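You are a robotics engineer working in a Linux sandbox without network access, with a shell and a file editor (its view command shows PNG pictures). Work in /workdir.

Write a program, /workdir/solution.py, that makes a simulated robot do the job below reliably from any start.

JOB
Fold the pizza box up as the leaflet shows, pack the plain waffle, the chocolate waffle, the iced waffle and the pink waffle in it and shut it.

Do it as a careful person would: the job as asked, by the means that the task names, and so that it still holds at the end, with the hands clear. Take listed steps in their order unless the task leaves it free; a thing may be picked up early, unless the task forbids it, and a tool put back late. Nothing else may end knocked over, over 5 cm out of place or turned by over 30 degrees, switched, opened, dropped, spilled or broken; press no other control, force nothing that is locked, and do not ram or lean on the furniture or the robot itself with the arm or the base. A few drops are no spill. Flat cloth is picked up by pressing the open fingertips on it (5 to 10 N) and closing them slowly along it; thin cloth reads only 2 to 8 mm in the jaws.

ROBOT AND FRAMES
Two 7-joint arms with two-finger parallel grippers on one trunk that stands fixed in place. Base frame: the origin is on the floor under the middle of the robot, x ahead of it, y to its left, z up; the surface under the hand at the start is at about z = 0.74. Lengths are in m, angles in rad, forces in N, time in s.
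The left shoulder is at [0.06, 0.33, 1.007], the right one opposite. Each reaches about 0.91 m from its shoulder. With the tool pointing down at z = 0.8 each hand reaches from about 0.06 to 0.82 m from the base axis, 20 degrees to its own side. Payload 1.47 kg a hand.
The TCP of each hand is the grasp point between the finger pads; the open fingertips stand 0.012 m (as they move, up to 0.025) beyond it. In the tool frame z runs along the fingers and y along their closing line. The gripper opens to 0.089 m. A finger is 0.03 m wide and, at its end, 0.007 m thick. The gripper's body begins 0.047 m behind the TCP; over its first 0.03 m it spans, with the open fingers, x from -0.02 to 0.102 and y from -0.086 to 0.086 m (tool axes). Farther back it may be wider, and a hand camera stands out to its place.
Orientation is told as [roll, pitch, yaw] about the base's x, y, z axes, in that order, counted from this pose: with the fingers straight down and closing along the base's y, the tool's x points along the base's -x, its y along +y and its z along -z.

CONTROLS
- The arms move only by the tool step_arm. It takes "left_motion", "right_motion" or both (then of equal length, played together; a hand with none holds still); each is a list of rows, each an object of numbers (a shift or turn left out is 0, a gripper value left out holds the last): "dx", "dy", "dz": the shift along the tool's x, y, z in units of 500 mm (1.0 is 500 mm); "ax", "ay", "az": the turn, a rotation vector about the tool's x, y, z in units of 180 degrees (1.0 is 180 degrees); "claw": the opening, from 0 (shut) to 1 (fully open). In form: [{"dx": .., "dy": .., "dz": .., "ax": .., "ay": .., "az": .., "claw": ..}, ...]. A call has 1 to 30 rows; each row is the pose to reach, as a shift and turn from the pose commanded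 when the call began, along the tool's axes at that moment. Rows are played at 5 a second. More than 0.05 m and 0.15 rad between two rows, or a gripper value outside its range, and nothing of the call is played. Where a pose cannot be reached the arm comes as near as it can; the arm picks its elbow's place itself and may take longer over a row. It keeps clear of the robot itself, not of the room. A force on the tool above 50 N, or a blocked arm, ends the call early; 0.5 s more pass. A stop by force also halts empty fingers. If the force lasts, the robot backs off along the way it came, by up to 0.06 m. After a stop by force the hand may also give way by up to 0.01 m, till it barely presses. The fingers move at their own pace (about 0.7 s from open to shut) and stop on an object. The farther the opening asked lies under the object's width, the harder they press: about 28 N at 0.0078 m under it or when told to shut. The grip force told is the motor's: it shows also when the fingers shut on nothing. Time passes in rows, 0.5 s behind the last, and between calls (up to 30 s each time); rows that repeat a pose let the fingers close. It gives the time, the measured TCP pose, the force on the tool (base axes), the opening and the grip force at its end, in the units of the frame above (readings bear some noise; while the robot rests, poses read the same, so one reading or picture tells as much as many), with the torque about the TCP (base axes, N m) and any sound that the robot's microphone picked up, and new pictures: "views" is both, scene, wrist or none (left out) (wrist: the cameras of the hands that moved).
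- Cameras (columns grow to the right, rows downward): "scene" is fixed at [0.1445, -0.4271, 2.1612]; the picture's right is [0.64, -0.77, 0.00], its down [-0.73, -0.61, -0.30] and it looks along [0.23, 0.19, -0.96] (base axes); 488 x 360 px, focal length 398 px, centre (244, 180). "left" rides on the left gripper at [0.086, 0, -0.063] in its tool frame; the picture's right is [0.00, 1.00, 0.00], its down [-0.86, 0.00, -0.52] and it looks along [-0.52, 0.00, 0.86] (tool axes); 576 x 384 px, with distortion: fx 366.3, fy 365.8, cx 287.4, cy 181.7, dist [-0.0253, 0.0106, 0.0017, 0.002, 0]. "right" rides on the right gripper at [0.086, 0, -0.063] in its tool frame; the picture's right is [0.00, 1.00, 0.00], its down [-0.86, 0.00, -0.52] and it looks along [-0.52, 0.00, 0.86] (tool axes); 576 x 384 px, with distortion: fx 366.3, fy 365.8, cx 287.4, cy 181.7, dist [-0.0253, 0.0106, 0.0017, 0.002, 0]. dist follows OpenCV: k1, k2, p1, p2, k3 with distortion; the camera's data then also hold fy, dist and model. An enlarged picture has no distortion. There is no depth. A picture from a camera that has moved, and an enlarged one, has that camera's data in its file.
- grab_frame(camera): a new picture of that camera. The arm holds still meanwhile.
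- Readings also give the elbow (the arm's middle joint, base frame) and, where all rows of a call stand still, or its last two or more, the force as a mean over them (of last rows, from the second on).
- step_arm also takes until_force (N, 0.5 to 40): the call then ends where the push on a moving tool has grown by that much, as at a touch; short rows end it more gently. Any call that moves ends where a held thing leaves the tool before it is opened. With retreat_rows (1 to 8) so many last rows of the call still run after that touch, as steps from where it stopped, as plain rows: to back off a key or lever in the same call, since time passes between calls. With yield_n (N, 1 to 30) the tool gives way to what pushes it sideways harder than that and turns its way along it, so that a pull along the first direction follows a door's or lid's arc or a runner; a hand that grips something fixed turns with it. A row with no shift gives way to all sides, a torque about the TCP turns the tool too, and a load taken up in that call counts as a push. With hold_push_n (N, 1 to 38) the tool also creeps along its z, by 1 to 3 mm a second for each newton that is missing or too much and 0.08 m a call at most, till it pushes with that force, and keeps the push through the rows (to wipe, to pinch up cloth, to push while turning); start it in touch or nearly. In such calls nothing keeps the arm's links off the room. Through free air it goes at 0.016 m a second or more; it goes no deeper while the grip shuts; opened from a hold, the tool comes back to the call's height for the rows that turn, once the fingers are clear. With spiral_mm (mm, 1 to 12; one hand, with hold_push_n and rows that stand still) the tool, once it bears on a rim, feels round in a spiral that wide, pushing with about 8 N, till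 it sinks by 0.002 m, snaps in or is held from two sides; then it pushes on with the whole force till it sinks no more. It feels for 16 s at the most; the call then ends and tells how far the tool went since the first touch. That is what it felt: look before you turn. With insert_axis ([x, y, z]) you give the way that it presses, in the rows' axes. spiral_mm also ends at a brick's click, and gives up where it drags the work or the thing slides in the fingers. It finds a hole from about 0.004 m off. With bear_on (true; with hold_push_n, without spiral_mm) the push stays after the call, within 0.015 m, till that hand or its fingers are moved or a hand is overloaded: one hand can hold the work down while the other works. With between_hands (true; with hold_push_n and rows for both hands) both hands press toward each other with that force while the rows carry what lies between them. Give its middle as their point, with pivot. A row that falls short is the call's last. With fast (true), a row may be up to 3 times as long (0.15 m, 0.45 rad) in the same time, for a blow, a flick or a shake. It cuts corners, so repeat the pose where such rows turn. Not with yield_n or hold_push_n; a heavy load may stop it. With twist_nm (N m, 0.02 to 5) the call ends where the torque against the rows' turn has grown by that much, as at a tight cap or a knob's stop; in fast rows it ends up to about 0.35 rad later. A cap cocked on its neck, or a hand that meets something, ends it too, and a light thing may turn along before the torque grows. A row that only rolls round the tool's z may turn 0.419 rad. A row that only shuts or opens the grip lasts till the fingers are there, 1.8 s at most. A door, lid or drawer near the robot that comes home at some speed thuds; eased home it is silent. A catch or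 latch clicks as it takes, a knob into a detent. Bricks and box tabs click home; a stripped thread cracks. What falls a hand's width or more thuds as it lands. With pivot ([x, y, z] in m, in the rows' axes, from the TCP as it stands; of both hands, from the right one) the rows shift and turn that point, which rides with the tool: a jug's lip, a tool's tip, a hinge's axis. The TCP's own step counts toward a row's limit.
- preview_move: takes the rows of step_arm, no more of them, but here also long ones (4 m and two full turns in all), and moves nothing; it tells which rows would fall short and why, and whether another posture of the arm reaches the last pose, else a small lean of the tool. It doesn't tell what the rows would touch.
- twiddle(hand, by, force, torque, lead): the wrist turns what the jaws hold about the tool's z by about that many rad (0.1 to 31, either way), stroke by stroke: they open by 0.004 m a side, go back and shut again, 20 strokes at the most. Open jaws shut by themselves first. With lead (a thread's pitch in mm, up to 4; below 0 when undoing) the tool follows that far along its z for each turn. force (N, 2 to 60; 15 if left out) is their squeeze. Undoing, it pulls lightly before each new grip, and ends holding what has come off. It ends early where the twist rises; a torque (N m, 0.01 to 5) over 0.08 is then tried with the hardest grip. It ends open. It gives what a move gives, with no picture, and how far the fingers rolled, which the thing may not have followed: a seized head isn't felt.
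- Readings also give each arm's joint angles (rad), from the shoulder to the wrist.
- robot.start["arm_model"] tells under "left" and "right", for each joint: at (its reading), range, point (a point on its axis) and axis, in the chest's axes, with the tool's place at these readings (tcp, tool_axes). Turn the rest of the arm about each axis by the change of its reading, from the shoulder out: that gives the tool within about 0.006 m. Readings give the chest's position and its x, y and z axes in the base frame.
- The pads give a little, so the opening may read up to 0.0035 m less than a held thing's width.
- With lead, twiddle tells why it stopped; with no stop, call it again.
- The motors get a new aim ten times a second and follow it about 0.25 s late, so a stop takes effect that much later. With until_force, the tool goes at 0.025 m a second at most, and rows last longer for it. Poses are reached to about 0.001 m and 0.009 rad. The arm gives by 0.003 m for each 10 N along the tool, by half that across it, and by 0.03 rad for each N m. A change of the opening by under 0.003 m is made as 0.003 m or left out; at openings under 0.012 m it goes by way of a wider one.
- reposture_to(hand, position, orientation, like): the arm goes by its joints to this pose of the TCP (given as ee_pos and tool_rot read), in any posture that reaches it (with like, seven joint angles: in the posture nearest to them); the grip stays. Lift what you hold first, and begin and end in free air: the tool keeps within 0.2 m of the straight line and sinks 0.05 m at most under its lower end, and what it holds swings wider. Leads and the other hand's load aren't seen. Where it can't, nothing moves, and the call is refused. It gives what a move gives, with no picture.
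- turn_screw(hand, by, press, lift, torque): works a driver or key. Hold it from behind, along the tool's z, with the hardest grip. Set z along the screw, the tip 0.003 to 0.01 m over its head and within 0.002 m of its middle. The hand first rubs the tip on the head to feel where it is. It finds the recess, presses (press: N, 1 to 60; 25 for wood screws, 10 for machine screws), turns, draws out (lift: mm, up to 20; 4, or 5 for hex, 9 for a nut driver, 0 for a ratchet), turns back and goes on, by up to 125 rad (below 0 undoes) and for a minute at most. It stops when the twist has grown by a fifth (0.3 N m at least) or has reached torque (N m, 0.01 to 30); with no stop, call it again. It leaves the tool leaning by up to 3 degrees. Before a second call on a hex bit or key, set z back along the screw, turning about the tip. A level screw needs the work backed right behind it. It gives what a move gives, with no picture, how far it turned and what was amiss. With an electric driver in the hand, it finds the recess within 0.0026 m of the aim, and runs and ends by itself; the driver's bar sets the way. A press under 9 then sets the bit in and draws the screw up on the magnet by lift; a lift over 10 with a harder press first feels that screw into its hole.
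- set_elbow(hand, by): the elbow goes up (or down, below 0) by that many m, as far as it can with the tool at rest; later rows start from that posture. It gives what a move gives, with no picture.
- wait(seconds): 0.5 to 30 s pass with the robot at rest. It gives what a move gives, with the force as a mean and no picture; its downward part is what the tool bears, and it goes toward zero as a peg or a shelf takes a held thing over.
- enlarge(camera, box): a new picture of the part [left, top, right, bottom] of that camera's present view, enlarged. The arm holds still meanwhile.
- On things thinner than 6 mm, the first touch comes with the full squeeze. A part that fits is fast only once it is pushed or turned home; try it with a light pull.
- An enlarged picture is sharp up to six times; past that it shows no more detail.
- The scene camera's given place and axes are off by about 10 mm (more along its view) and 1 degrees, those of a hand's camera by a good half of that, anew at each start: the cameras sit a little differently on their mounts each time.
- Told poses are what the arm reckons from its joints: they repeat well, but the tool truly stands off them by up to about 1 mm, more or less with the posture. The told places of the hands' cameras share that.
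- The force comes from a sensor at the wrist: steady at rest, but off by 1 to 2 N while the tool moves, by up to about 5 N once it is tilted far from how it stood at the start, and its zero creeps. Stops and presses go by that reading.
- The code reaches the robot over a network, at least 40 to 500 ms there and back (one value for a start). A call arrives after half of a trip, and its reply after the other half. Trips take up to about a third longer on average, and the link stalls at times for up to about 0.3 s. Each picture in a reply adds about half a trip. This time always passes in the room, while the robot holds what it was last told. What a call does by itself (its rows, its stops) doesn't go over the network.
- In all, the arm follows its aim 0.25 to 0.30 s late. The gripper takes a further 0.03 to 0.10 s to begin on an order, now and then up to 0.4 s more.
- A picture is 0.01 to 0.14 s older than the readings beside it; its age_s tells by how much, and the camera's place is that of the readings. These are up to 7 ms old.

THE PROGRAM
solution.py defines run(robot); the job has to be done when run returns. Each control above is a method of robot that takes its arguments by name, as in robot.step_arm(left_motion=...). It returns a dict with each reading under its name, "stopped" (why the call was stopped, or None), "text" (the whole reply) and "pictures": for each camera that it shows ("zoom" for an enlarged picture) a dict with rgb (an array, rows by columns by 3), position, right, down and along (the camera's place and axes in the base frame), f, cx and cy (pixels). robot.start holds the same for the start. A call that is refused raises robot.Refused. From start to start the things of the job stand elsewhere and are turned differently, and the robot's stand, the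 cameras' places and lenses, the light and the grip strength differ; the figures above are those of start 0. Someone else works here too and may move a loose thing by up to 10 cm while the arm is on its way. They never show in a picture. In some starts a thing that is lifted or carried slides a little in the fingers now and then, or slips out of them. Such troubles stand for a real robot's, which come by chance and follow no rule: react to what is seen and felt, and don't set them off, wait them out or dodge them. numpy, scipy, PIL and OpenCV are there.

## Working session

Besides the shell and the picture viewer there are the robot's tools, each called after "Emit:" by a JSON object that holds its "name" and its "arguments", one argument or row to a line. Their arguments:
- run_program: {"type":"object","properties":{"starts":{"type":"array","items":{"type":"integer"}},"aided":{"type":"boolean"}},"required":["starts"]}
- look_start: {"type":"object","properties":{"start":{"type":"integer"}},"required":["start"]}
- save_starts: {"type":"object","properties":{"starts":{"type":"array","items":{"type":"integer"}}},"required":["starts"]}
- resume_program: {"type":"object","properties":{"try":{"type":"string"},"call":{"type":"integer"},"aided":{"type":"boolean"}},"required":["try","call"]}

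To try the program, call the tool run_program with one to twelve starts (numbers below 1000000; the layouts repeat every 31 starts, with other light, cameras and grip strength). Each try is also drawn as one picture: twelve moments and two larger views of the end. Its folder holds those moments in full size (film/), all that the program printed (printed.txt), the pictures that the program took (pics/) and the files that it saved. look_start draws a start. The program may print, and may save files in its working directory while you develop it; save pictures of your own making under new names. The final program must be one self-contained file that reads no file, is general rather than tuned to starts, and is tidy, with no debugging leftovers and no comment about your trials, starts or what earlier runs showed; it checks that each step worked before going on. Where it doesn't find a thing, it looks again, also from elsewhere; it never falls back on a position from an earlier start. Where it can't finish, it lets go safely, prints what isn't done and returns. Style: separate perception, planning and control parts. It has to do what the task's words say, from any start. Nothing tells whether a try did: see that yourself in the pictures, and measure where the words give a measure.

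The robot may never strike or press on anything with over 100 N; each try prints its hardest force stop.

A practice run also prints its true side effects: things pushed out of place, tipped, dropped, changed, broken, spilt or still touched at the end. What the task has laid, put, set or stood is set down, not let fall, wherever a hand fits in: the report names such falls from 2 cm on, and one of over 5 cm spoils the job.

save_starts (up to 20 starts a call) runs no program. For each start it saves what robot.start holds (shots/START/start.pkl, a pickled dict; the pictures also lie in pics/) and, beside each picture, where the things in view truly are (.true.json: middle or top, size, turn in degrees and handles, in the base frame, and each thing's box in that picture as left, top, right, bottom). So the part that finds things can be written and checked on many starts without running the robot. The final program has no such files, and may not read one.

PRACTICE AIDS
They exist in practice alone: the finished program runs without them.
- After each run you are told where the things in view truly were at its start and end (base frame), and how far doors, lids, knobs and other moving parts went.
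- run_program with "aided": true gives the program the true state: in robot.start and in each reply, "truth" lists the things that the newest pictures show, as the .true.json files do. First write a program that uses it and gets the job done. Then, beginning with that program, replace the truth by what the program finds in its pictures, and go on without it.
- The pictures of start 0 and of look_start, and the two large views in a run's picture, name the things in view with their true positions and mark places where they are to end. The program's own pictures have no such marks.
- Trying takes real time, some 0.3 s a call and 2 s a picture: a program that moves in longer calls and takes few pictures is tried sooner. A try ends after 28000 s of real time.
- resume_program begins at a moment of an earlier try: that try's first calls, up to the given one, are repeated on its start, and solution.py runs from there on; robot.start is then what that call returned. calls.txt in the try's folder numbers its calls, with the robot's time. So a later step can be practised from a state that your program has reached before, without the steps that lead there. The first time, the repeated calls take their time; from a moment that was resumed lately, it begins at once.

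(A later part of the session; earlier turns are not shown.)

```bash
cd /workdir; cat src/c_perception.py
```

```text
# ====================================================================== perception

@dataclass
class Calibration:
    """What is known of a camera: its mounting error (a shift and a turn in its own axes), and how it shows the wood."""
    mount: np.ndarray = field(default_factory=lambda: np.zeros(6))
    wood_colour: np.ndarray = field(default_factory=lambda: vec(164, 84, 62))


class View:
    """A picture and its camera."""
    # Against the table's wood, as logarithms: green over red, blue over green, brightness.
    TINTS = {"wood": (0, 0, 0), "plain": (0.24, -0.58, 0.03), "chocolate": (0.2, -0.03, -0.84), "iced": (0.57, 0.12, 0.67),
             "pink": (0.12, 0.23, 0.35), "board": (0.52, 0.14, -0.23), "card": (0.4, -0.22, 0.41), "finger": (0.55, 0.2, -1.2)}

    def __init__(self, camera, picture, calibration):
        self.camera, self.calibration = camera, calibration
        self.rgb = np.asarray(picture["rgb"], np.float32)
        self.told_place = np.array(picture["position"]) * 1000
        self.told_axes = Rotation.from_matrix(np.column_stack([picture[key] for key in ("right", "down", "along")])).as_matrix()
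        self.focal = vec(picture["f"], picture.get("fy", picture["f"]))
        self.centre = vec(picture["cx"], picture["cy"]) - 0.5
        self.lens = picture.get("dist", np.zeros(5))
        red, green, blue = np.moveaxis(cv2.GaussianBlur(self.rgb, (0, 0), 0.8) + 1, 2, 0)
        self.wood = (green < 0.62 * red) & (green > 0.25 * red) & (blue > 0.55 * green) & (blue < green) & (red > 40)
        self.card = (green > 0.63 * red) & (green < 0.93 * red) & (blue > 0.42 * green) & (blue < 0.76 * green) & (red > 55)
        self.dark = np.maximum(red, green) < 55
        if self.wood.mean() > 0.15:
            calibration.wood_colour = np.median(self.rgb[self.wood], axis=0)
        self.wood_colour = calibration.wood_colour

    def project(self, points, mount=None):
        """The pixels of points in the robot's frame; far outside the picture for those out of sight."""
        mount = self.calibration.mount if mount is None else mount
        seen = ((points - self.told_place) @ self.told_axes - mount[:3]) @ turn_by(mount[3:])
        depth = np.maximum(seen[..., 2], 1.0)
        x, y = np.clip(seen[..., 0] / depth, -3, 3), np.clip(seen[..., 1] / depth, -3, 3)
        k1, k2, p1, p2, k3 = self.lens
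        square = np.minimum(x * x + y * y, 1.5)
        radial = 1 + square * (k1 + square * (k2 + square * k3))
        bent = np.stack([x * radial + 2 * p1 * x * y + p2 * (square + 2 * x * x),
                         y * radial + 2 * p2 * x * y + p1 * (square + 2 * y * y)], axis=-1)
        return bent * self.focal + self.centre

    def inside(self, pixels, margin=0):
        size = vec(*self.rgb.shape[1::-1])
        return np.all((pixels >= margin) & (pixels <= size - 1 - margin), axis=-1)

    @staticmethod
    def sample(image, pixels):
        """The image's values at an array of pixels (rows, columns, 2); zero outside."""
        return cv2.remap(image.astype(np.float32), pixels.astype(np.float32), None, cv2.INTER_LINEAR)

    def silhouette(self, polygons):
        mask = np.zeros(self.rgb.shape[:2], np.uint8)
        for polygon in polygons:
            cv2.fillPoly(mask, [np.round(self.project(polygon) * 16).astype(np.int32)], 1, shift=4)
        return mask

    def cardness(self):
        """A mix of the colours that is zero on the wood and on grey, and grows with the share of card."""
        weights = np.cross(self.wood_colour, np.ones(3))
        return self.rgb @ (weights / weights[1]).astype(np.float32)

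    def nearest_tint(self, colours, names):
        """For each colour, the number of the name whose tint is most like it."""
        red, green, blue = np.moveaxis(np.log((colours + 8) / (self.wood_colour + 8)), -1, 0)
        tint = np.stack([green - red, blue - green, (red + green + blue) / 3], axis=-1)
        return np.argmin([np.linalg.norm((tint - self.TINTS[name]) * (1, 1, 0.35), axis=-1) for name in names], axis=0)

    def tints(self, grid, height):
        """For each known tint, the cells of a level plane that show it."""
        pixels = self.project(grid.points(height))
        colours = cv2.GaussianBlur(self.sample(cv2.GaussianBlur(self.rgb, (0, 0), 1), pixels), (0, 0), 3 / grid.cell)
        nearest = self.nearest_tint(colours, self.TINTS)
        return {name: (nearest == i) & self.inside(pixels) for i, name in enumerate(self.TINTS)}

    def relief(self, grid, height):
        """The fine light and shade on a level plane, scaled to its own contrast."""
        def blurred(image, width):
            return cv2.GaussianBlur(image, (0, 0), width / grid.cell)

        level = np.log(self.sample(self.rgb.mean(axis=2), self.project(grid.points(height))) + 8)
        detail = blurred(level, 1) - blurred(level, 5)
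        return detail / np.sqrt(blurred(detail ** 2, 5) + 0.03 ** 2)


@dataclass(frozen=True)
class Grid:
    """Square cells on a level plane: rows along x, columns along y."""
    x: float
    y: float
    rows: int
    columns: int
    cell: float

    @classmethod
    def around(cls, point, reach, cell):
        count = int(2 * reach / cell) + 1
        return cls(point[0] - reach, point[1] - reach, count, count, cell)

    def points(self, height=0.0):
        rows, columns = np.mgrid[:self.rows, :self.columns]
        return np.dstack([self.x + rows * self.cell, self.y + columns * self.cell, np.full(rows.shape, TABLE_Z + height)])

    def index(self, points):
        return (points[..., :2] - (self.x, self.y)) / self.cell

    def lookup(self, image, points):
        rows, columns = np.moveaxis(np.round(self.index(points)).astype(int), -1, 0)
        return image[np.clip(rows, 0, self.rows - 1), np.clip(columns, 0, self.columns - 1)]

    def mask(self, polygons):
        mask = np.zeros((self.rows, self.columns), np.uint8)
        for polygon in polygons:
            cv2.fillPoly(mask, [np.round(self.index(polygon)[:, ::-1] * 16).astype(np.int32)], 1, shift=4)
        return mask


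TABLE_GRID = Grid(100.0, -950.0, 276, 426, 4.0)


def best_match(grid, layers, pattern, reach, turns, within=np.inf):
    """The frame in which the stamps `pattern(grid, frame)` agree best with the layers, and the share that agrees.

    With `within`, only frames that near to the grid's middle count.
    """
    stamp_grid = Grid.around(ZERO, round(reach / grid.cell) * grid.cell, grid.cell)
    cells = grid.points()
    allowed = np.linalg.norm(cells - cells.mean(axis=(0, 1)), axis=2) <= within
    best = (-np.inf, None)
    for turn in turns:
        stamps = np.array(pattern(stamp_grid, Frame(0, 0, turn)), np.float32)
        score = sum(cv2.filter2D(layer.astype(np.float32), -1, stamp, borderType=cv2.BORDER_CONSTANT) for layer, stamp in zip(layers, stamps))
        score = np.where(allowed, score / stamps.clip(0).sum(), -np.inf)
        place = np.unravel_index(np.argmax(score), score.shape)
        if score[place] > best[0]:
            best = (score[place], Frame(*cells[place][:2], turn))
    return best[1], best[0]


def search_box(views, folds, turns):
    """Roughly where the box is, from the patch that it covers on the table."""
    evidence = np.zeros((TABLE_GRID.rows, TABLE_GRID.columns), np.float32)
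    for view in views:
        pixels = view.project(TABLE_GRID.points())
        evidence += view.sample(view.card, pixels) - view.sample(view.wood, pixels)
    polygons = faces(folds)

    def pattern(grid, frame):
        mask = grid.mask([frame.outer(polygon) for polygon in polygons])
        return [1.7 * mask - 0.7 * ndimage.binary_dilation(mask, iterations=10)]

    return best_match(TABLE_GRID, [np.clip(evidence, -1, 1)], pattern, 460, turns)


class Rim:
    """Points of the box's outline in one view, and where the picture shows them."""
    SAMPLES = {name: along_outline(panel.outline, 5.0) for name, panel in PANELS.items()}

    def __init__(self, view, frame, folds, search):
        self.view = view
        placed = placements(folds)
        mask = view.silhouette([frame.outer(polygon) for polygon in faces(folds)])
        found = [self._outer_points(name, frame, placed[name], mask, side) for name in PANELS for side in (1, -1)]
        self.names, self.flat, pixels, self.normals = (np.concatenate(part) for part in zip(*found))
        self.expected = self.names
        shift, clear = self._edges(pixels, search) if len(pixels) else (np.zeros(0), np.zeros(0, bool))
        self.targets = (pixels + self.normals * shift[:, None])[clear]
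        self.names, self.flat, self.normals = self.names[clear], self.flat[clear], self.normals[clear]

    def _outer_points(self, name, frame, placement, mask, side):
        def shown(flat):
            return self.view.project(frame.outer(flat @ placement[0].T + placement[1]))

        points, directions = self.SAMPLES[name]
        under, over = at_height(points, 0), at_height(points, CARD)
        tangents = shown(at_height(points + directions, CARD)) - shown(over)
        normals = side * tangents[:, ::-1] * (1, -1) / (np.linalg.norm(tangents, axis=1, keepdims=True) + 1e-9)
        flat = np.where((((shown(over) - shown(under)) * normals).sum(axis=1) > 0)[:, None], over, under)
        pixels = shown(flat)
        covered = self.view.sample(mask, pixels[:, None] + normals[:, None] * vec(-3, 1.8, 5)[:, None])
        keep = (covered[:, 0] > 0.9) & (covered[:, 1] < 0.4) & (covered[:, 2] < 0.1) & self.view.inside(pixels, 8)
        return np.full(keep.sum(), name, object), flat[keep], pixels[keep], normals[keep]

    def _edges(self, pixels, search):
        """How far along each normal the card ends, and whether that edge is clear to see."""
        view, gap = self.view, 6
        offsets = np.arange(-search - gap / 2, search + gap / 2 + 0.1, 0.5)
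        path = pixels[:, None] + self.normals[:, None] * offsets[:, None]
        level = view.sample(view.cardness(), path)
        card = view.sample(view.card, path)
        backdrop = view.sample(~view.card & ~view.dark, path)
        inner, outer = level[:, :-2 * gap], level[:, 2 * gap:]
        clear = (card[:, :-2 * gap] > 0.5) & (backdrop[:, 2 * gap:] > 0.5) & (inner > 1.8 * outer)
        slope = level[:, gap - 2:-gap - 2] - level[:, gap + 2:2 - gap]
        best = np.argmax(slope * clear * (1 - 0.3 * np.abs(offsets[gap:-gap]) / search), axis=1)
        rows = np.arange(len(pixels))
        window = level[rows[:, None], best[:, None] + np.arange(2 * gap + 1)]
        share = np.clip((window - window[:, -1:]) / np.maximum(window[:, :1] - window[:, -1:], 1e-3), 0, 1)
        return offsets[best] + 0.5 * (share.sum(axis=1) - 0.5), clear[rows, best]

    def misses(self, frame, placed, mount):
        points = np.empty_like(self.flat)
        for name in set(self.names):
            own = self.names == name
            points[own] = self.flat[own] @ placed[name][0].T + placed[name][1]
        return ((self.view.project(frame.outer(points), mount) - self.targets) * self.normals).sum(axis=1)


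@dataclass(frozen=True)
class Sighting:
    """Where the box stands, how it is folded, and how well that fits the pictures."""
    frame: Frame
    folds: dict
    agreement: float = 0.0


def fit_box(views, frame, folds, loose=(), cameras=(), searches=(14, 7, 3, 2)):
    """Fits the box's outline to the views: its frame, the `loose` creases and the mounts of `cameras`."""
    calibrations, expected = {view.camera: view.calibration for view in views}, dict(folds)
    spread = np.r_[50, 50, 10, np.full(len(loose), 8.0), np.tile(vec(6, 6, 8, 0.7, 0.7, 0.7), len(cameras))]
    prior = np.r_[frame.x, frame.y, frame.turn, [expected.get(name, 0.0) for name in loose], np.zeros(6 * len(cameras))]
    values = np.r_[prior[:3 + len(loose)], np.ravel([calibrations[camera].mount for camera in cameras])]

    def unpack(values):
        mounts = dict(zip(cameras, values[3 + len(loose):].reshape(-1, 6)))
        return Frame(*values[:3]), {**expected, **dict(zip(loose, values[3:]))}, mounts

    def misses(values):
        frame, folds, mounts = unpack(values)
        placed = placements(folds)
        return np.concatenate([rim.misses(frame, placed, mounts.get(rim.view.camera)) for rim in rims])

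    for search in searches:
        frame, folds, _ = unpack(values)
        rims = [Rim(view, frame, folds, search) for view in views]
        for _ in range(4):
            miss = misses(values)
            slopes = np.column_stack([(misses(values + step) - miss) * 1e3 for step in np.diag(spread * 1e-3)])
            weights = 0.25 / (1 + (miss / (0.25 * search)) ** 2) ** 2
            normal = slopes.T @ (slopes * weights[:, None]) + np.eye(len(values))
            values = values - spread * np.linalg.solve(normal, slopes.T @ (weights * miss) + (values - prior) / spread)
        for camera, mount in unpack(values)[2].items():
            calibrations[camera].mount = mount
    agreement = (np.abs(misses(values)) < 1.2).sum() / max(150, sum(len(rim.expected) for rim in rims))
    return Sighting(*unpack(values)[:2], agreement)


def likeliest(views, sightings):
    """Of several sightings, the one whose outline takes in the most card and the least else; the earlier, if in doubt."""
    worth = {"card": 1.0, "plain": 1.0, "chocolate": 0.0, "finger": 0.0, "board": -0.3, "iced": -0.5, "pink": -0.5, "wood": -1.0}
    weights = [vec(*worth.values())[view.nearest_tint(cv2.GaussianBlur(view.rgb, (0, 0), 1), worth)] * ~view.dark for view in views]

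    def score(seen):
        polygons = [seen.frame.outer(polygon) for polygon in faces(seen.folds)]
        return sum((view.silhouette(polygons) * weight).sum() for view, weight in zip(views, weights))

    return sightings[int(np.argmax([score(seen) - 3 * rank for rank, seen in enumerate(sightings)]))]


def rib_stamp(grid, frame):
    """The light and shade of a waffle's top."""
    places = frame.inner(grid.points())[..., :2]
    on_top = np.all(np.abs(places) < vec(WAFFLE_WIDTH, WAFFLE_LENGTH) / 2 - 1, axis=2)
    return -np.cos(2 * np.pi * places / POCKET_PITCH).sum(axis=2) * on_top


def waffle_masks(name, grid, frame):
    """The cells of a waffle's coated part, of its bare end and of a ring around it."""
    whole, end, around = (grid.mask([frame.outer(rectangle(*size))]).astype(float) for size in (
        (WAFFLE_WIDTH, WAFFLE_LENGTH), (WAFFLE_WIDTH, 18, 30), (WAFFLE_WIDTH + 24, WAFFLE_LENGTH + 24)))
    bare = whole * end * (name != "plain")
    return whole - bare, bare, around - whole


@dataclass(frozen=True)
class Waffle:
    """Where a waffle lies, how high its underside is over the table, and the view in which that was seen."""
    frame: Frame
    floor: float
    view: View = None

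    def propped(self, floor):
        """Where it is if it lies at that height instead, on the same line of sight."""
        sight = self.view.told_place - self.frame.outer(UP * (self.floor + WAFFLE_HEIGHT))
        return Waffle(Frame(*(self.frame.origin + sight * (floor - self.floor) / sight[2])[:2], self.frame.turn), floor)


def in_sight(view, points, box):
    """Which points lie in the picture, and not behind a wall of the box."""
    def in_box(points):
        return np.abs(box.inner(points)[..., :2] + (0, 3)).max(axis=-1) < 100

    at_rim = points + (view.told_place - points) * (TABLE_Z + WALL + 2 - points[..., 2:]).clip(0) / (view.told_place[2] - points[..., 2:])
    return view.inside(view.project(points)) & (in_box(at_rim) == in_box(points))


def on_ribs(view, frame, height, turns):
    """The frame nearby that lies best on the ribs."""
    grid = Grid.around(frame.origin, 62, 1.0)
    return best_match(grid, [view.relief(grid, height)], lambda grid, frame: [rib_stamp(grid, frame)], 48, frame.turn + turns, within=7)[0]


def on_pockets(view, frame, height, box):
    """Shifts the frame by whole pockets to where it has one at every place, and no gap for a row.

    Also gives how clearly those show, the share of them that is in sight, and the colour of the middle rows.
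    """
    def means(values):
        return values.reshape(5, 8, 9, 8, -1).mean(axis=(1, 3))

    def fit(window):
        weakest_row, weakest_column = crosswise[window].mean(axis=0).min(), clearness[window].mean(axis=1).min()
        return clearness[window].mean() + weakest_row + 0.25 * weakest_column

    phases = np.moveaxis(np.mgrid[-20:20, -36:36] + 0.5, 0, 2) / 8
    points = frame.outer(phases * POCKET_PITCH @ np.eye(2, 3) + UP * height)
    colours = view.sample(cv2.GaussianBlur(view.rgb, (0, 0), 0.8), view.project(points))
    depths = means(-np.log(colours.mean(axis=2, keepdims=True) + 8) * np.cos(2 * np.pi * phases))
    shown = means(in_sight(view, points, box))
    ribs = np.where(shown > 0.7, np.clip(depths / 0.06, 0, 1), 0.6)
    crosswise, clearness = ribs[..., 0], ribs.min(axis=2)
    best = max((np.s_[u:u + 3, v:v + 5] for u in range(3) for v in range(5)), key=fit)
    shift = vec(best[0].start - 1, best[1].start - 2) * POCKET_PITCH
    colour = means(colours)[best][:, 1:4].mean(axis=(0, 1))
    return frame.place(Frame(*shift, 0)), clearness[best].mean(), shown[best].mean(), colour


def find_waffle(view, name, near, reach, box, floor=None):
    """The waffle, if the view shows all of it, with its colour and its pockets, within `reach` of `near`."""
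    def pattern(grid, frame):
        coated, bare, ring = waffle_masks(name, grid, frame)
        return [coated, -bare - 0.6 * ring, bare, -coated - bare, rib_stamp(grid, frame)]

    grid, height = Grid.around(near, reach + 60, 2.0), WAFFLE_HEIGHT + (CARD if floor is None else floor)
    shown = in_sight(view, grid.points(height), box)
    tints = {key: cells & shown for key, cells in view.tints(grid, height - 3).items()}
    coat = tints[name] | (tints["board"] | tints["finger"]) & (name == "chocolate")
    ground = (tints["wood"] | tints["card"] | tints["board"]) & ~coat
    frame, _ = best_match(grid, [coat, tints[name], tints["plain"], ground, view.relief(grid, height) * shown], pattern, 66,
                          range(0, 180 if name == "plain" else 360, 5))
    if floor is None:
        ring = waffle_masks(name, grid, frame)[2] > 0
        on_table = tints["wood"][ring].sum() > tints["board"][ring].sum()
        floor = CARD if np.abs(box.inner(frame.origin)).max() < HALF_WIDTH else 0.0 if on_table else BOARD_HEIGHT
    height = floor + WAFFLE_HEIGHT
    frame, clearness, share, colour = on_pockets(view, on_ribs(view, frame, height, np.arange(-6, 6.1, 2)), height, box)
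    if clearness < 0.38 or share < 0.85 or WAFFLES[view.nearest_tint(colour, WAFFLES)] != name:
        return None
    return Waffle(on_ribs(view, frame, height, np.arange(-2, 2.1, 1)), floor, view)


def drift(waffle, view):
    """How far along its length the waffle has gone between the view that it was found in and this one."""
    def strip(view, reach):
        u, v = np.mgrid[-18:19, -reach:reach + 1]
        pixels = view.project(waffle.frame.outer(np.dstack([u, v, np.full(u.shape, waffle.floor + WAFFLE_HEIGHT)])))
        level = np.log(view.sample(cv2.GaussianBlur(view.rgb, (0, 0), 1.5), pixels) + 8)
        grey = level.mean(axis=2)
        return np.dstack([grey - cv2.GaussianBlur(grey, (0, 0), 8), 1.5 * (level - grey[..., None])]), view.inside(pixels).all(axis=0)

    def likeness(shift):
        part = slice(shift + 40, shift + 141)
        both = shown_before & shown_now[part]
        if both.sum() < 35:
            return -1.0
        a, b = (values - values.mean(axis=(0, 1)) for values in (before[:, both], now[:, part][:, both]))
        return (a * b).sum() / (np.linalg.norm(a) * np.linalg.norm(b) + 1e-9)

    (before, shown_before), (now, shown_now) = strip(waffle.view, 50), strip(view, 90)
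    return max(sorted(range(-40, 41), key=abs), key=likeness)


class Room:
    """The table and what else stands on it, as signed distances on TABLE_GRID."""

    def __init__(self, views, box):
        grid = TABLE_GRID
        ahead = grid.points()[..., 0]
        wood, top = np.zeros((2, *ahead.shape), bool)
        for view in views:
            shown = (view.sample(view.wood, view.project(grid.points())) > 0.5) & ~view.tints(grid, 0)["board"]
            shown = ndimage.binary_opening(shown, iterations=2)
            may_be_table_front = (view.told_place[0] < ahead) & (ahead < 470)
            wood, top = wood | shown, top | shown & ~may_be_table_front
        blank = ndimage.binary_dilation(grid.mask([box.frame.outer(polygon) for polygon in faces(box.folds)]), iterations=2)
        parts, _ = ndimage.label(wood | blank)
        wood &= parts == grid.lookup(parts, box.frame.origin)
        cells = grid.points()[wood & top][:, :2].astype(np.float32)
        table = grid.mask([cv2.convexHull(cells)[:, 0]]) > 0
        self.right_end = float(cells[:, 1].min())
        self.within_table = -self._distance(table)
        self.board, self.board_match = self.search_board(views, grid)
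        self.place_board(self.board)
        patches, _ = ndimage.label(ndimage.binary_opening(
            table & ~wood & ~blank & (self.from_board > 22) & (ahead > cells[:, 0].min() + 150), iterations=4))
        tall = (patches > 0) & (np.bincount(patches.ravel())[patches] > (120 / grid.cell) ** 2)
        self.from_stand = self._distance(np.maximum.accumulate(tall, axis=0))

    @staticmethod
    def search_board(views, grid):
        """The waffles' board: a dark grey rectangle with wood around it."""
        tints = [view.tints(grid, BOARD_HEIGHT) for view in views]
        grey, wood = (np.clip(sum(tint[name].astype(int) - tint[other] for tint in tints), 0, 1)
                      for name, other in (("board", "wood"), ("wood", "board")))

        def pattern(grid, frame):
            inner, whole, around = (grid.mask([frame.outer(rectangle(BOARD_WIDTH + more, BOARD_LENGTH + more))]).astype(float)
                                    for more in (-40, 0, 40))
            return [2 * whole - inner - around, around - 2 * whole]

        return best_match(grid, [grey, wood], pattern, 192, range(0, 180, 4))

    def place_board(self, frame):
        self.board = frame
        self.from_board = self._distance(TABLE_GRID.mask([frame.outer(rectangle(BOARD_WIDTH, BOARD_LENGTH))]) > 0)

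    def clearance(self, points):
        """How far each point stays from the board with its waffles, from the leaning stand and from the table's right end."""
        height = points[..., 2] - TABLE_Z
        return np.minimum.reduce([np.maximum(TABLE_GRID.lookup(self.from_board, points), height - 30) - 8,
                                  TABLE_GRID.lookup(self.from_stand, points) + 0.45 * height - 15, points[..., 1] - self.right_end - 15])

    @staticmethod
    def _distance(mask):
        if not mask.any():
            return np.full(mask.shape, 1000.0)
        return (ndimage.distance_transform_edt(~mask) - ndimage.distance_transform_edt(mask)) * TABLE_GRID.cell
```

```bash
cd /workdir; cat tmp/lib.py | head -20; (python3 tmp/plan2.py $(seq 0 15) > tmp/pa.txt 2>&1 &) ; (python3 tmp/plan2.py $(seq 16 30) > tmp/pb.txt 2>&1 &) ; sleep 1; echo started
```

```text
import pickle,glob,json,time,sys
for f in sorted(glob.glob('/workdir/src/[a-f]_*.py')): exec(compile(open(f).read(),f,'exec'))
np.set_printoptions(precision=2,suppress=True,linewidth=200)
def draw(view,s,scale=2,search=3):
    im=cv2.resize(view.rgb[:,:,::-1].astype('u1'),None,fx=scale,fy=scale,interpolation=cv2.INTER_CUBIC)
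    for p in faces(s.folds): cv2.polylines(im,[np.round(((view.project(s.frame.outer(p))+.5)*scale-.5)*16).astype('i4')],True,(255,120,0),1,cv2.LINE_AA,4)
    r=Rim(view,s.frame,s.folds,search)
    for t in r.targets: cv2.circle(im,tuple(np.round((t+.5)*scale-.5).astype(int)),1,(0,255,0),-1)
    return im
def load_view(path,mounts):
    p=json.load(open(path+'.json')); p['rgb']=cv2.imread(path+'.png')[:,:,::-1]; return View(path.split('_')[-1],p,Calibration(mounts[path.split('_')[-1]]))
started
```

Emit:
{"name": "resume_program", "arguments": {
  "try": "086_start1119",
  "call": 209,
  "aided": true
}}

```text
start 1119: the program ran to its end; ended at 615 s after 59 calls; force stops 0; side effects: none; picture: runs/094_start1119/film.png
truly, at the start (base frame, m): pizza box middle [0.636, -0.312, 0.741], turned -160.0 degrees; plain waffle middle [0.696, 0.089, 0.757], turned 39.0 degrees; pizza box inside top [0.637, -0.314, 0.743], turned -160.0 degrees; chocolate waffle middle [0.625, 0.037, 0.757], turned 34.0 degrees; iced waffle middle [0.623, 0.19, 0.757], turned 32.0 degrees; pink waffle middle [0.552, 0.139, 0.757], turned 38.0 degrees; pizza box right side middle [0.518, -0.355, 0.741], turned to 0.0 degrees (shut 90.0, open 0.0); pizza box right front ear middle [0.473, -0.23, 0.741], turned to -0.0 degrees (shut 90.0, open 0.0); pizza box front wall middle [0.592, -0.189, 0.741], turned to -0.0 degrees (shut 90.0, open 0.0); pizza box right back ear middle [0.563, -0.477, 0.741], turned to 0.0 degrees (shut 90.0, open 0.0); pizza box wall top middle [0.583, -0.163, 0.741], turned to 0.0 degrees (shut 90.0, open 0.0); waffle board middle [0.624, 0.114, 0.744], turned 36.0 degrees; pizza box inner wall middle [0.573, -0.138, 0.741], turned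 to 0.0 degrees (shut 90.0, open 0.0); pizza box back wall middle [0.681, -0.435, 0.741], turned to -0.0 degrees (shut 90.0, open 0.0); pizza box left side middle [0.755, -0.269, 0.741], turned to 0.0 degrees (shut 90.0, open 0.0); pizza box left front ear middle [0.709, -0.145, 0.741], turned to -0.0 degrees (shut 90.0, open 0.0)
truly, at the end (base frame, m): pizza box middle [0.545, -0.276, 0.742], turned -163.0 degrees; plain waffle middle [0.696, 0.089, 0.757], turned 39.0 degrees; pizza box inside top [0.546, -0.278, 0.743], turned -163.0 degrees; chocolate waffle middle [0.625, 0.037, 0.757], turned 34.0 degrees; iced waffle middle [0.623, 0.19, 0.757], turned 32.0 degrees; pink waffle middle [0.552, 0.139, 0.757], turned 38.0 degrees; pizza box right side middle [0.425, -0.312, 0.742], turned to 0.0 degrees (shut 90.0, open 0.0); pizza box right front ear middle [0.387, -0.186, 0.742], turned to 0.0 degrees (shut 90.0, open 0.0); pizza box front wall middle [0.507, -0.151, 0.742], turned to 0.0 degrees (shut 90.0, open 0.0); pizza box left side middle [0.643, -0.246, 0.766], turned to 87.4 degrees (shut 90.0, open 0.0); pizza box right back ear middle [0.463, -0.437, 0.742], turned to 0.1 degrees (shut 90.0, open 0.0); pizza box wall top middle [0.499, -0.125, 0.742], turned to 0.0 degrees (shut 90.0, open 0.0); pizza box back wall middle [0.583, -0.401, 0.742], turned to 0.0 degrees (shut 90.0, open 0.0); pizza box inner wall middle [0.492, -0.099, 0.742], turned to -0.0 degrees (shut 90.0, open 0.0); pizza box left front ear middle [0.625, -0.121, 0.765], turned to -39.3 degrees (shut 90.0, open 0.0); pizza box left back ear middle [0.696, -0.36, 0.765], turned to -39.4 degrees (shut 90.0, open 0.0)
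truly, parts that move: pizza box right side turns from 90 (shut) to 0 (open) degrees: 0 at the start, 0 to 0.1 on the way, 0 at the end; pizza box right front ear turns from 90 (shut) to 0 (open) degrees: -0 at the start, -0 to -0 on the way, 0 at the end; pizza box front wall turns from 90 (shut) to 0 (open) degrees: -0 at the start, -0 to -0 on the way, 0 at the end; pizza box right back ear turns from 90 (shut) to 0 (open) degrees: 0 at the start, 0 to 0.1 on the way, 0.1 at the end; pizza box wall top turns from 90 (shut) to 0 (open) degrees: 0 at the start, 0 to 0 on the way, 0 at the end; pizza box inner wall turns from 90 (shut) to 0 (open) degrees: 0 at the start, 0 to 0 on the way, -0 at the end; pizza box back wall turns from 90 (shut) to 0 (open) degrees: -0 at the start, -0 to -0 on the way, 0 at the end; pizza box left side turns from 90 (shut) to 0 (open) degrees: 0 at the start, 0 to 161.3 on the way, 87.4 at the end
trying again: the box isn't to be seen
trying again: the box isn't to be seen
trying again: the box isn't to be seen
```

```bash
cd /workdir; head -30 runs/094_start1119/log.txt | cut -c1-200; echo; grep -n '^==' runs/086_start1119/log.txt | head -20; wc -l runs/094_start1119/calls.txt runs/086_start1119/calls.txt; sed -n 1,3p runs/094_start1119/calls.txt | cut -c1-200; sed -n 205,212p runs/094_start1119/calls.txt | cut -c1-160;  sed -n 205,212p runs/086_start1119/calls.txt | cut -c1-160
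```

```text
== 7 call 209 t=0 
  slide [ 504.4 -240.4   34.7] [ 505. -160.  -14.] pinch near
  #219 fit right [ 504.7 -173.8  -17.8] agr 0.06 err [ -8.6 109.5 -34.8]
  #220 fit right [ 549.6 -278.2   15.5] agr 0.17 err [ 3.7 -3.4 -1.5]
!! trying again: the box isn't to be seen
  #224 fit right [ 507.6 -176.4  -17.2] agr 0.07 err [ -6.7 106.2 -34.2]
  #225 fit right [ 548.1 -276.4   16. ] agr 0.19 err [ 2.9 -1.3 -1. ]
  slide [ 548.1 -276.4   16. ] [ 505. -160.  -14.] pinch near
  #235 fit right [ 507.3 -171.3  -17.1] agr 0.07 err [ -5.4 111.1 -34.1]
  #236 fit right [ 549.7 -277.4   15.4] agr 0.17 err [ 4.1 -2.7 -1.6]
!! trying again: the box isn't to be seen
  #240 fit right [ 504.3 -183.1  -15.8] agr 0.04 err [-11.8 100.8 -32.8]
  #241 fit right [ 549.1 -277.5   15.7] agr 0.20 err [ 3.5 -2.6 -1.3]
  slide [ 549.1 -277.5   15.7] [ 505. -160.  -14.] pinch near
  #251 fit right [ 508.3 -167.8  -17.7] agr 0.04 err [ -3.5 114.2 -34.7]
  #252 fit right [ 548.6 -276.8   15.8] agr 0.20 err [ 3.2 -1.8 -1.2]
  slide [ 548.6 -276.8   15.8] [ 505. -160.  -14.] pinch near
  #262 fit right [ 505.9 -174.2  -17.1] agr 0.05 err [ -7.6 108.7 -34.1]
  #263 fit right [ 548.3 -276.8   15.9] agr 0.18 err [ 2.9 -1.8 -1.1]
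!! trying again: the box isn't to be seen
  #267 fit right [ 510.5 -157.8  -15.1] agr 0.03 err [  1.6 123.2 -32.1]
  #268 fit right [ 549.9 -278.    15.4] agr 0.18 err [ 4.1 -3.4 -1.6]
  raise Trouble("the box isn't to be seen")
<run_path>.Trouble: the box isn't to be seen

During handling of the above exception, another exception occurred:

Traceback (most recent call last):
  File "solution.py", line 2071, in run
    for stage in range(st['tag'], min(UNTIL + 1, 12)): job.fold(stage)

3:== 0 call 32 t=58 
22:== 1 call 84 t=187 nF=-39 nB=-39
33:== 2 call 104 t=234 fF=-40 nF=-39 fB=-40 nB=-39
40:== 3 call 122 t=272 fB=-40 nB=-39
53:== 4 call 154 t=349 fB=-40 nB=-39
71:== 5 call 179 t=420 fB=-40 nB=-39
78:== 6 call 194 t=452 fB=-40
85:== 7 call 209 t=484 
98:== 8 call 238 t=554 FL=37
106:== 9 call 256 t=598 BW=7
117:== 10 call 276 t=644 BW=5 LID=-2 nW=97 FL=48
130:== 11 call 306 t=719 BW=4 LID=-2 fW=99 nW=97 FL=48
138:== 12 call 324 t=760 FL=48
173:== 13 call 393 t=896 BW=28 FL=48
212:== 14 call 419 t=959 BW=88 LID=94 nW=97 FL=86
  268 runs/094_start1119/calls.txt
  421 runs/086_start1119/calls.txt
  689 total
1 3.6 s reposture_to
2 7.0 s reposture_to
3 7.2 s grab_frame
205 483.3 s step_arm
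206 485.2 s step_arm
207 486.6 s step_arm
208 488.9 s step_arm
209 489.1 s grab_frame
210 498.7 s step_arm
211 502.0 s step_arm
212 503.7 s step_arm
205 478.1 s step_arm
206 480.0 s step_arm
207 481.5 s step_arm
208 483.9 s step_arm
209 484.1 s grab_frame
210 490.6 s step_arm
211 493.9 s step_arm
212 495.6 s step_arm
```

View /workdir/runs/094_start1119/film.png

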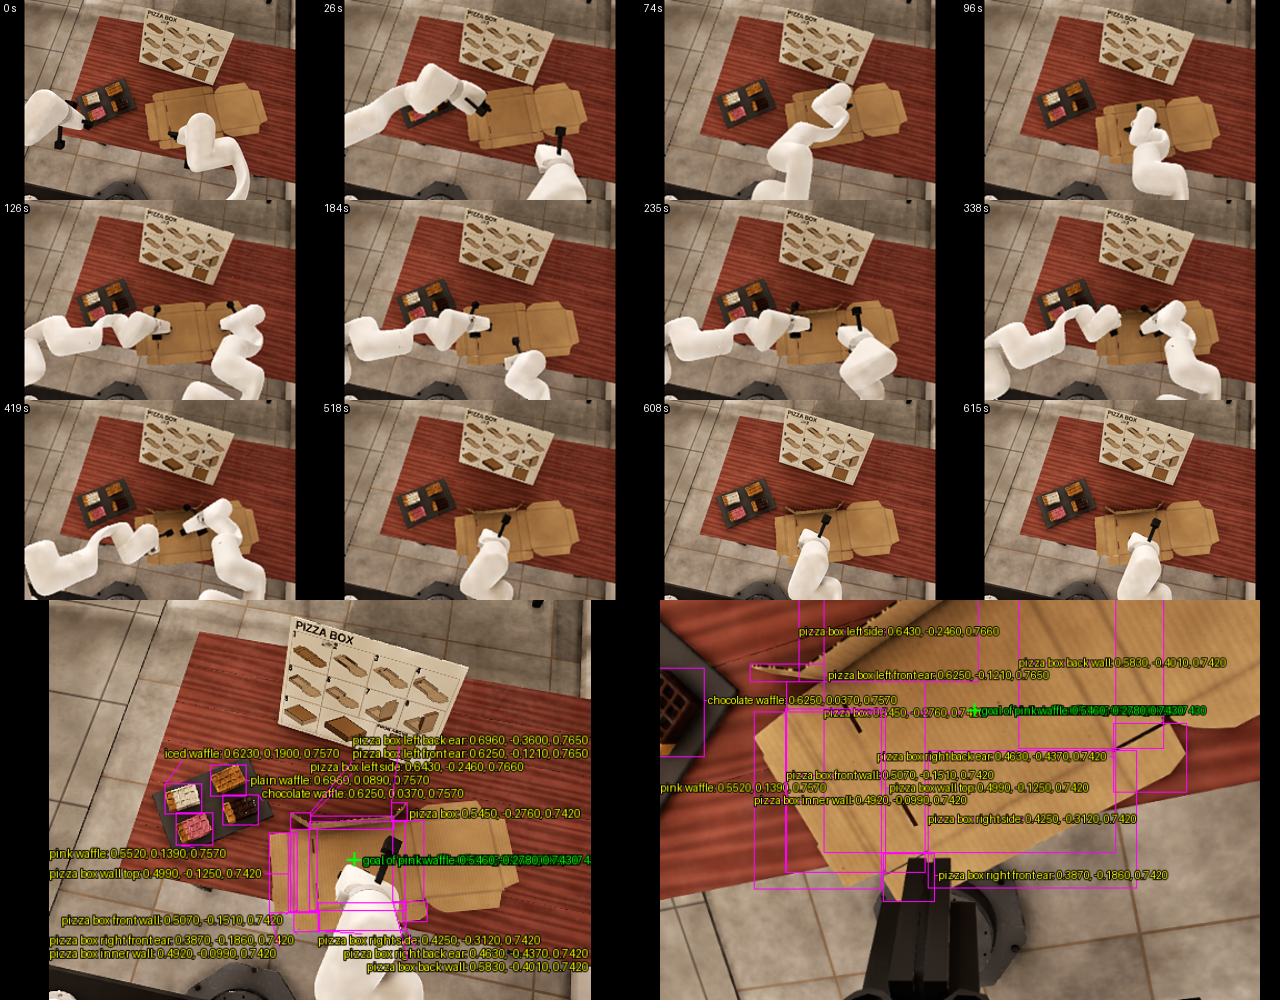

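```bash
cd /workdir; paste <(head -209 runs/094_start1119/calls.txt) <(head -209 runs/086_start1119/calls.txt) | awk '{d=$2-$6; if ((d-p)>0.25 || (p-d)>0.25) print $1,$2,$6,$4,d; p=d}' | head -20; sed -n 3,33p runs/086_start1119/log.txt | cut -c1-170; cat tmp/pa.txt tmp/pb.txt
```

```text
92 202.1 201.4 step_arm 0.7
105 239.1 237.7 step_arm 1.4
112 251.4 249.4 step_arm 2
133 304.4 302.1 step_arm 2.3
135 311.4 308.3 step_arm 3.1
153 353.1 348.8 step_arm 4.3
193 457.3 452.3 step_arm 5
== 0 call 32 t=58 
  slide [ 636.6 -313.1   19.9] [ 553.  -280.    19.9] press
   #35 jump
  #40 press right 20 -> 18.6 dz -1.0 [-2.8 -0.5 20.5]
  #47 fit right [ 565.8 -286.3   18.7] agr 0.86 err [-0.3 -0.2 -0.3]
  slide [ 565.8 -286.3   18.7] [ 553. -280.   14.] two
  #52 press left 14 -> 14.9 dz 0.3 [ 0.2  1.1 14.9]
  #56 press right 14 -> 15.3 dz 1.0 [-0.7 -0.3 15.9]
  #64 fit right [ 554.7 -281.4   15.6] agr 0.87 err [ 0.5 -0.5 -0.4]
  #66 fit right [ 554.4 -281.    15.6] agr 0.80 err [ 0.3 -0.1 -0.4]
  #70 press left 28 -> 28.2 dz -0.2 [ 0.8  1.6 28.2]
  #71 fit right [ 554.2 -281.    15.6] agr 0.71 err [ 0.2 -0.1 -0.4]
  play near side form 0 margin [18.3]
    #74 [-20.   0.   2.] [-19.  -2.   1.] [13.  1. 24.] [-0.2  0.1  0.4] 
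    edge -0.5
    #75 [-19.   0.   9.] [-15.  -0.   8.] [13.  1. 24.] [-0.2  0.1  0.4] nS=49
    #79 [-6.  0. 25.] [-10.   1.  27.] [ 6.  2. 28.] [ 0.7 -0.2  0.4] nS=162 nF=-79 nB=-79
  #84 fit right [ 554.6 -281.4   15.7] agr 0.81 err [-0.5 -0.3 -0.3]
  took near side True | nF=-39 nB=-39
== 1 call 84 t=187 nF=-39 nB=-39
  #86 fit right [ 554.4 -281.5   15.7] agr 0.79 err [-0.7 -0.3 -0.3]
  #90 press left 28 -> 27.3 dz -0.2 [-1.1  3.3 28.5]
  #91 fit right [ 554.3 -281.4   15.8] agr 0.72 err [-0.7 -0.2 -0.2]
  play far side form 0 margin [17.4]
    #94 [20.  0.  2.] [20. -0.  2.] [-14.   4.  28.] [0.7 0.2 0.2] nF=-39 nB=-39
    edge 0.1
    #95 [19.  0.  9.] [17.  0. 10.] [-13.   2.  28.] [-0.2  0.5  0.2] fS=46 nF=-39 nB=-39
    #99 [ 6.  0. 25.] [ 4.  0. 27.] [-3.  2. 27.] [-0.2  0.5  0.2] fS=162 fF=-79 nF=-39 fB=-79 nB=-39
  #104 fit right [ 554.7 -281.7   15.5] agr 0.75 err [ 0.5 -0.9 -0.5]
  took far side True | fF=-40 nF=-39 fB=-40 nB=-39
== 2 call 104 t=234 fF=-40 nF=-39 fB=-40 nB=-39
0 7s [10.8, 8.1] 36 ->F(553,-220,-7) 15 17 ->(505,-220,14) 21' 21 21 ->(409,-40,28) 32 32 14 21 ->(409,-80,7) 26 26 26 26 | [5.5, 0.0] 0s
1 7s [26.0, 21.9] ->(397,-260,14) 16 ->F(541,-220,0) 1 ->(509,-240,0) 12 ->(477,-260,14) 14' 19 3 ->F(397,-140,14) 19 19 46 ->F(365,-80,35) 8 ->F(397,-100,7) 16 17 17 17 | [5.5, 0.0] 0s
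2 7s [6.5, 9.0] 20 ->(481,-120,0) 16 45 22 28 ->(481,0,14) 32 21 32 18 26 ->(481,-20,0) 19 45 45 10 | [5.5, 0.0] 0s
3 8s [26.3, 26.2] ->(549,-320,20) 22 ->F(549,-260,14) 15 20 ->(517,-240,35) 13 13 13 13 ->(501,-140,7) 6'' 6 6 6' ->(501,-160,-21) 13 13'' 10' | [5.5, 0.7] 0s
4 7s [10.1, 10.1] ->(537,-180,-15) 14 ->(425,-140,-14) 29 20 20 16 ->(441,-20,21) 14 18 18 18 18 ->(425,-20,7) 20 22 22 19 | [5.5, 0.0] 0s
5 7s [8.2, 8.2] ->(557,-220,-5) 19 17 29 ->(541,-20,0) 13 13 13 13 13 13 13 13 13 13 13 | [44.9, 42.8] 0s 38L 20W 20L 0W
6 7s [32.5, 32.5] ->(549,-300,-3) 10 34 27' ->(501,-260,28) 13' 9 13 13 ->(501,-160,7) 3''' 6 4' 3'' ->(517,-180,-28) 24 24''''' 2' | [7.3, 1.7] 0s
7 7s [4.3, 6.3] 50 ->(473,-20,14) 12 29 29 29 29 29 29 29 15 ->(473,-20,0) 29 29 29 29 | [5.5, 0.0] 0s
8 7s [10.3, 10.3] ->2(497,-160,-35) 24 16 24 ->(497,-220,14) 21' 21 15 ->(401,-60,28) 37 37 13 15 ->(417,-60,7) 24 24 24 24 | [5.5, 0.0] 0s
9 8s [6.8, 6.8] ->(545,-240,5) 15 30 48 ->(513,0,14) 29 29 29 18 29 29 29 8 29 29 29 | [84.2, 80.0] 0s 45L 20L 45L 20L
10 7s [7.9, 7.9] ->(533,-140,3) 19 16 29 28' 15 31 45 ->(533,-40,0) 29 34 11 36 34 36 10 | [5.5, 0.0] 0s
11 7s [4.5, 6.5] 17 ->(505,-160,14) 44 35 15 51 22 55 ->(473,-20,14) 29 29 15 16 29 29 10 | [5.5, 0.0] 0s
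12 7s [4.6, 6.6] 22 ->(469,-120,-7) 29 29 16 16 ->(469,0,14) 29 29 29 20 14 13' 29 29 17 | [5.5, 0.0] 0s
13 7s [4.8, 6.5] 12 ->(517,-140,14) 29 29 16 29 29 29 ->(533,-20,0) 16 16 10 16 16 16 16 | [44.2, 40.0] 0s 30L 0W 20L 0W
14 7s [12.2, 15.9] 20 ->(517,-220,14) 16 12 24' 19 35 46 ->(469,-120,14) 19' 19 18 19 19 19 15' | [5.5, 0.0] 0s
15 7s [69.1, 69.1] ->(533,-180,4) 9 28 45 12' 16 27 45 ->(517,-60,7) 16 ->(501,0,-21) -17 ->(533,-40,0) 11 24 24 24 ->(533,-20,-21) -4 | [5.5, 0.0] 0s
16 7s [2.9, 5.3] 62 ->(469,-40,14) 17 24 24 29 19 29 29 29 10 29 29 29 29 | [5.5, 1.3] 0s
17 7s [29.0, 22.6] ->(365,-220,-21) 28 ->F(493,-380,35) 4 ->F(413,-180,-7) 17' 24' 16 ->F(381,60,7) 12 12 12 12 ->(333,100,35) 6 ->(413,-120,-7) 28 64 34 19 | [5.5, 0.0] 0s
18 7s [15.7, 15.7] ->(589,-200,-14) 19 ->(525,-220,14) 33 19 21' 11 43 45 ->(493,-100,7) 13' 13 3 13 13 13 10' | [5.5, 0.0] 0s
19 7s [10.4, 7.8] 8 ->F(553,-260,7) 23 23 ->(521,-220,14) 16' 24 29 29 ->(505,-20,7) 12 12 12 12 12 12 12 | [5.8, 3.0] 0s
20 7s [10.3, 8.0] 23 ->F(557,-260,7) 17 17 ->(477,-220,21) 21 22 16 ->(413,-20,28) 30 30 17 26 ->(413,-20,7) 24 24 24 16 | [5.5, 0.7] 0s
21 7s [4.0, 4.0] 3 37 65 63' 33 ->(517,0,7) 64 32 59 31 30 41 31 64 10 | [5.5, 0.0] 0s
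22 7s [5.7, 5.7] 1 ->(469,-20,14) 15 29 29 29 29 29 29 29 11 4' 29 29 29 | [5.5, 0.0] 0s
23 7s [10.5, 7.5] 12 ->F(517,-160,21) 11 17 17 17 17 ->(469,-40,14) 17 17 17 10 ->(421,-120,14) 29 29 29 15 | [5.5, 0.0] 0s
24 8s [4.6, 6.3] 12 ->(501,-60,0) 18 69 36 32 26 51 36 ->(453,80,14) 20 18 16 20 20 12 | [5.5, 0.0] 0s
25 8s [5.7, 7.1] 9 ->(525,-140,21) 20 29 28 29 29 29 ->(541,-20,0) 21 15 18 21 15 21 4 | [5.5, 0.0] 0s
26 8s [19.5, 19.5] ->(553,-260,16) 18 ->(505,-260,-7) 16 30 ->(489,-260,21) 37' 15 36 31 ->(489,-120,-14) 16 ->(553,-160,-35) 8 ->(537,-120,0) 5 ->(521,-160,-28) 12' 26 19''' 14' | [5.6, 1.3] 0s
27 7s [32.5, 21.6] ->(393,-240,7) 15 ->F(537,-220,0) 3 5 ->(441,-300,21) 25' 9 5 ->F(361,-160,21) 16 16 16 ->F(345,-100,35) 2 ->F(361,-160,14) 14 26 ->F(409,-160,14) 25 13' | [5.5, 0.0] 0s
28 7s [13.1, 12.9] ->(549,-280,0) 20 ->F(533,-200,14) 16 20 16' 16 45 43 ->(533,-80,0) 16' 16 9 16 16 16 4' | [5.5, 1.3] 0s
29 7s [10.9, 11.4] 23 ->(521,-160,21) 17 21 20 29 29 29 ->(537,-80,0) 20' 24 13 22 24 19 24' | [5.7, 5.7] 0s
30 7s [10.1, 7.0] 32 ->F(533,-180,7) 11 25 19' 12 25 ->(437,-20,21) 15 15 15 14 ->(421,-40,7) 18 18 18 18 | [5.5, 0.2] 0s
```

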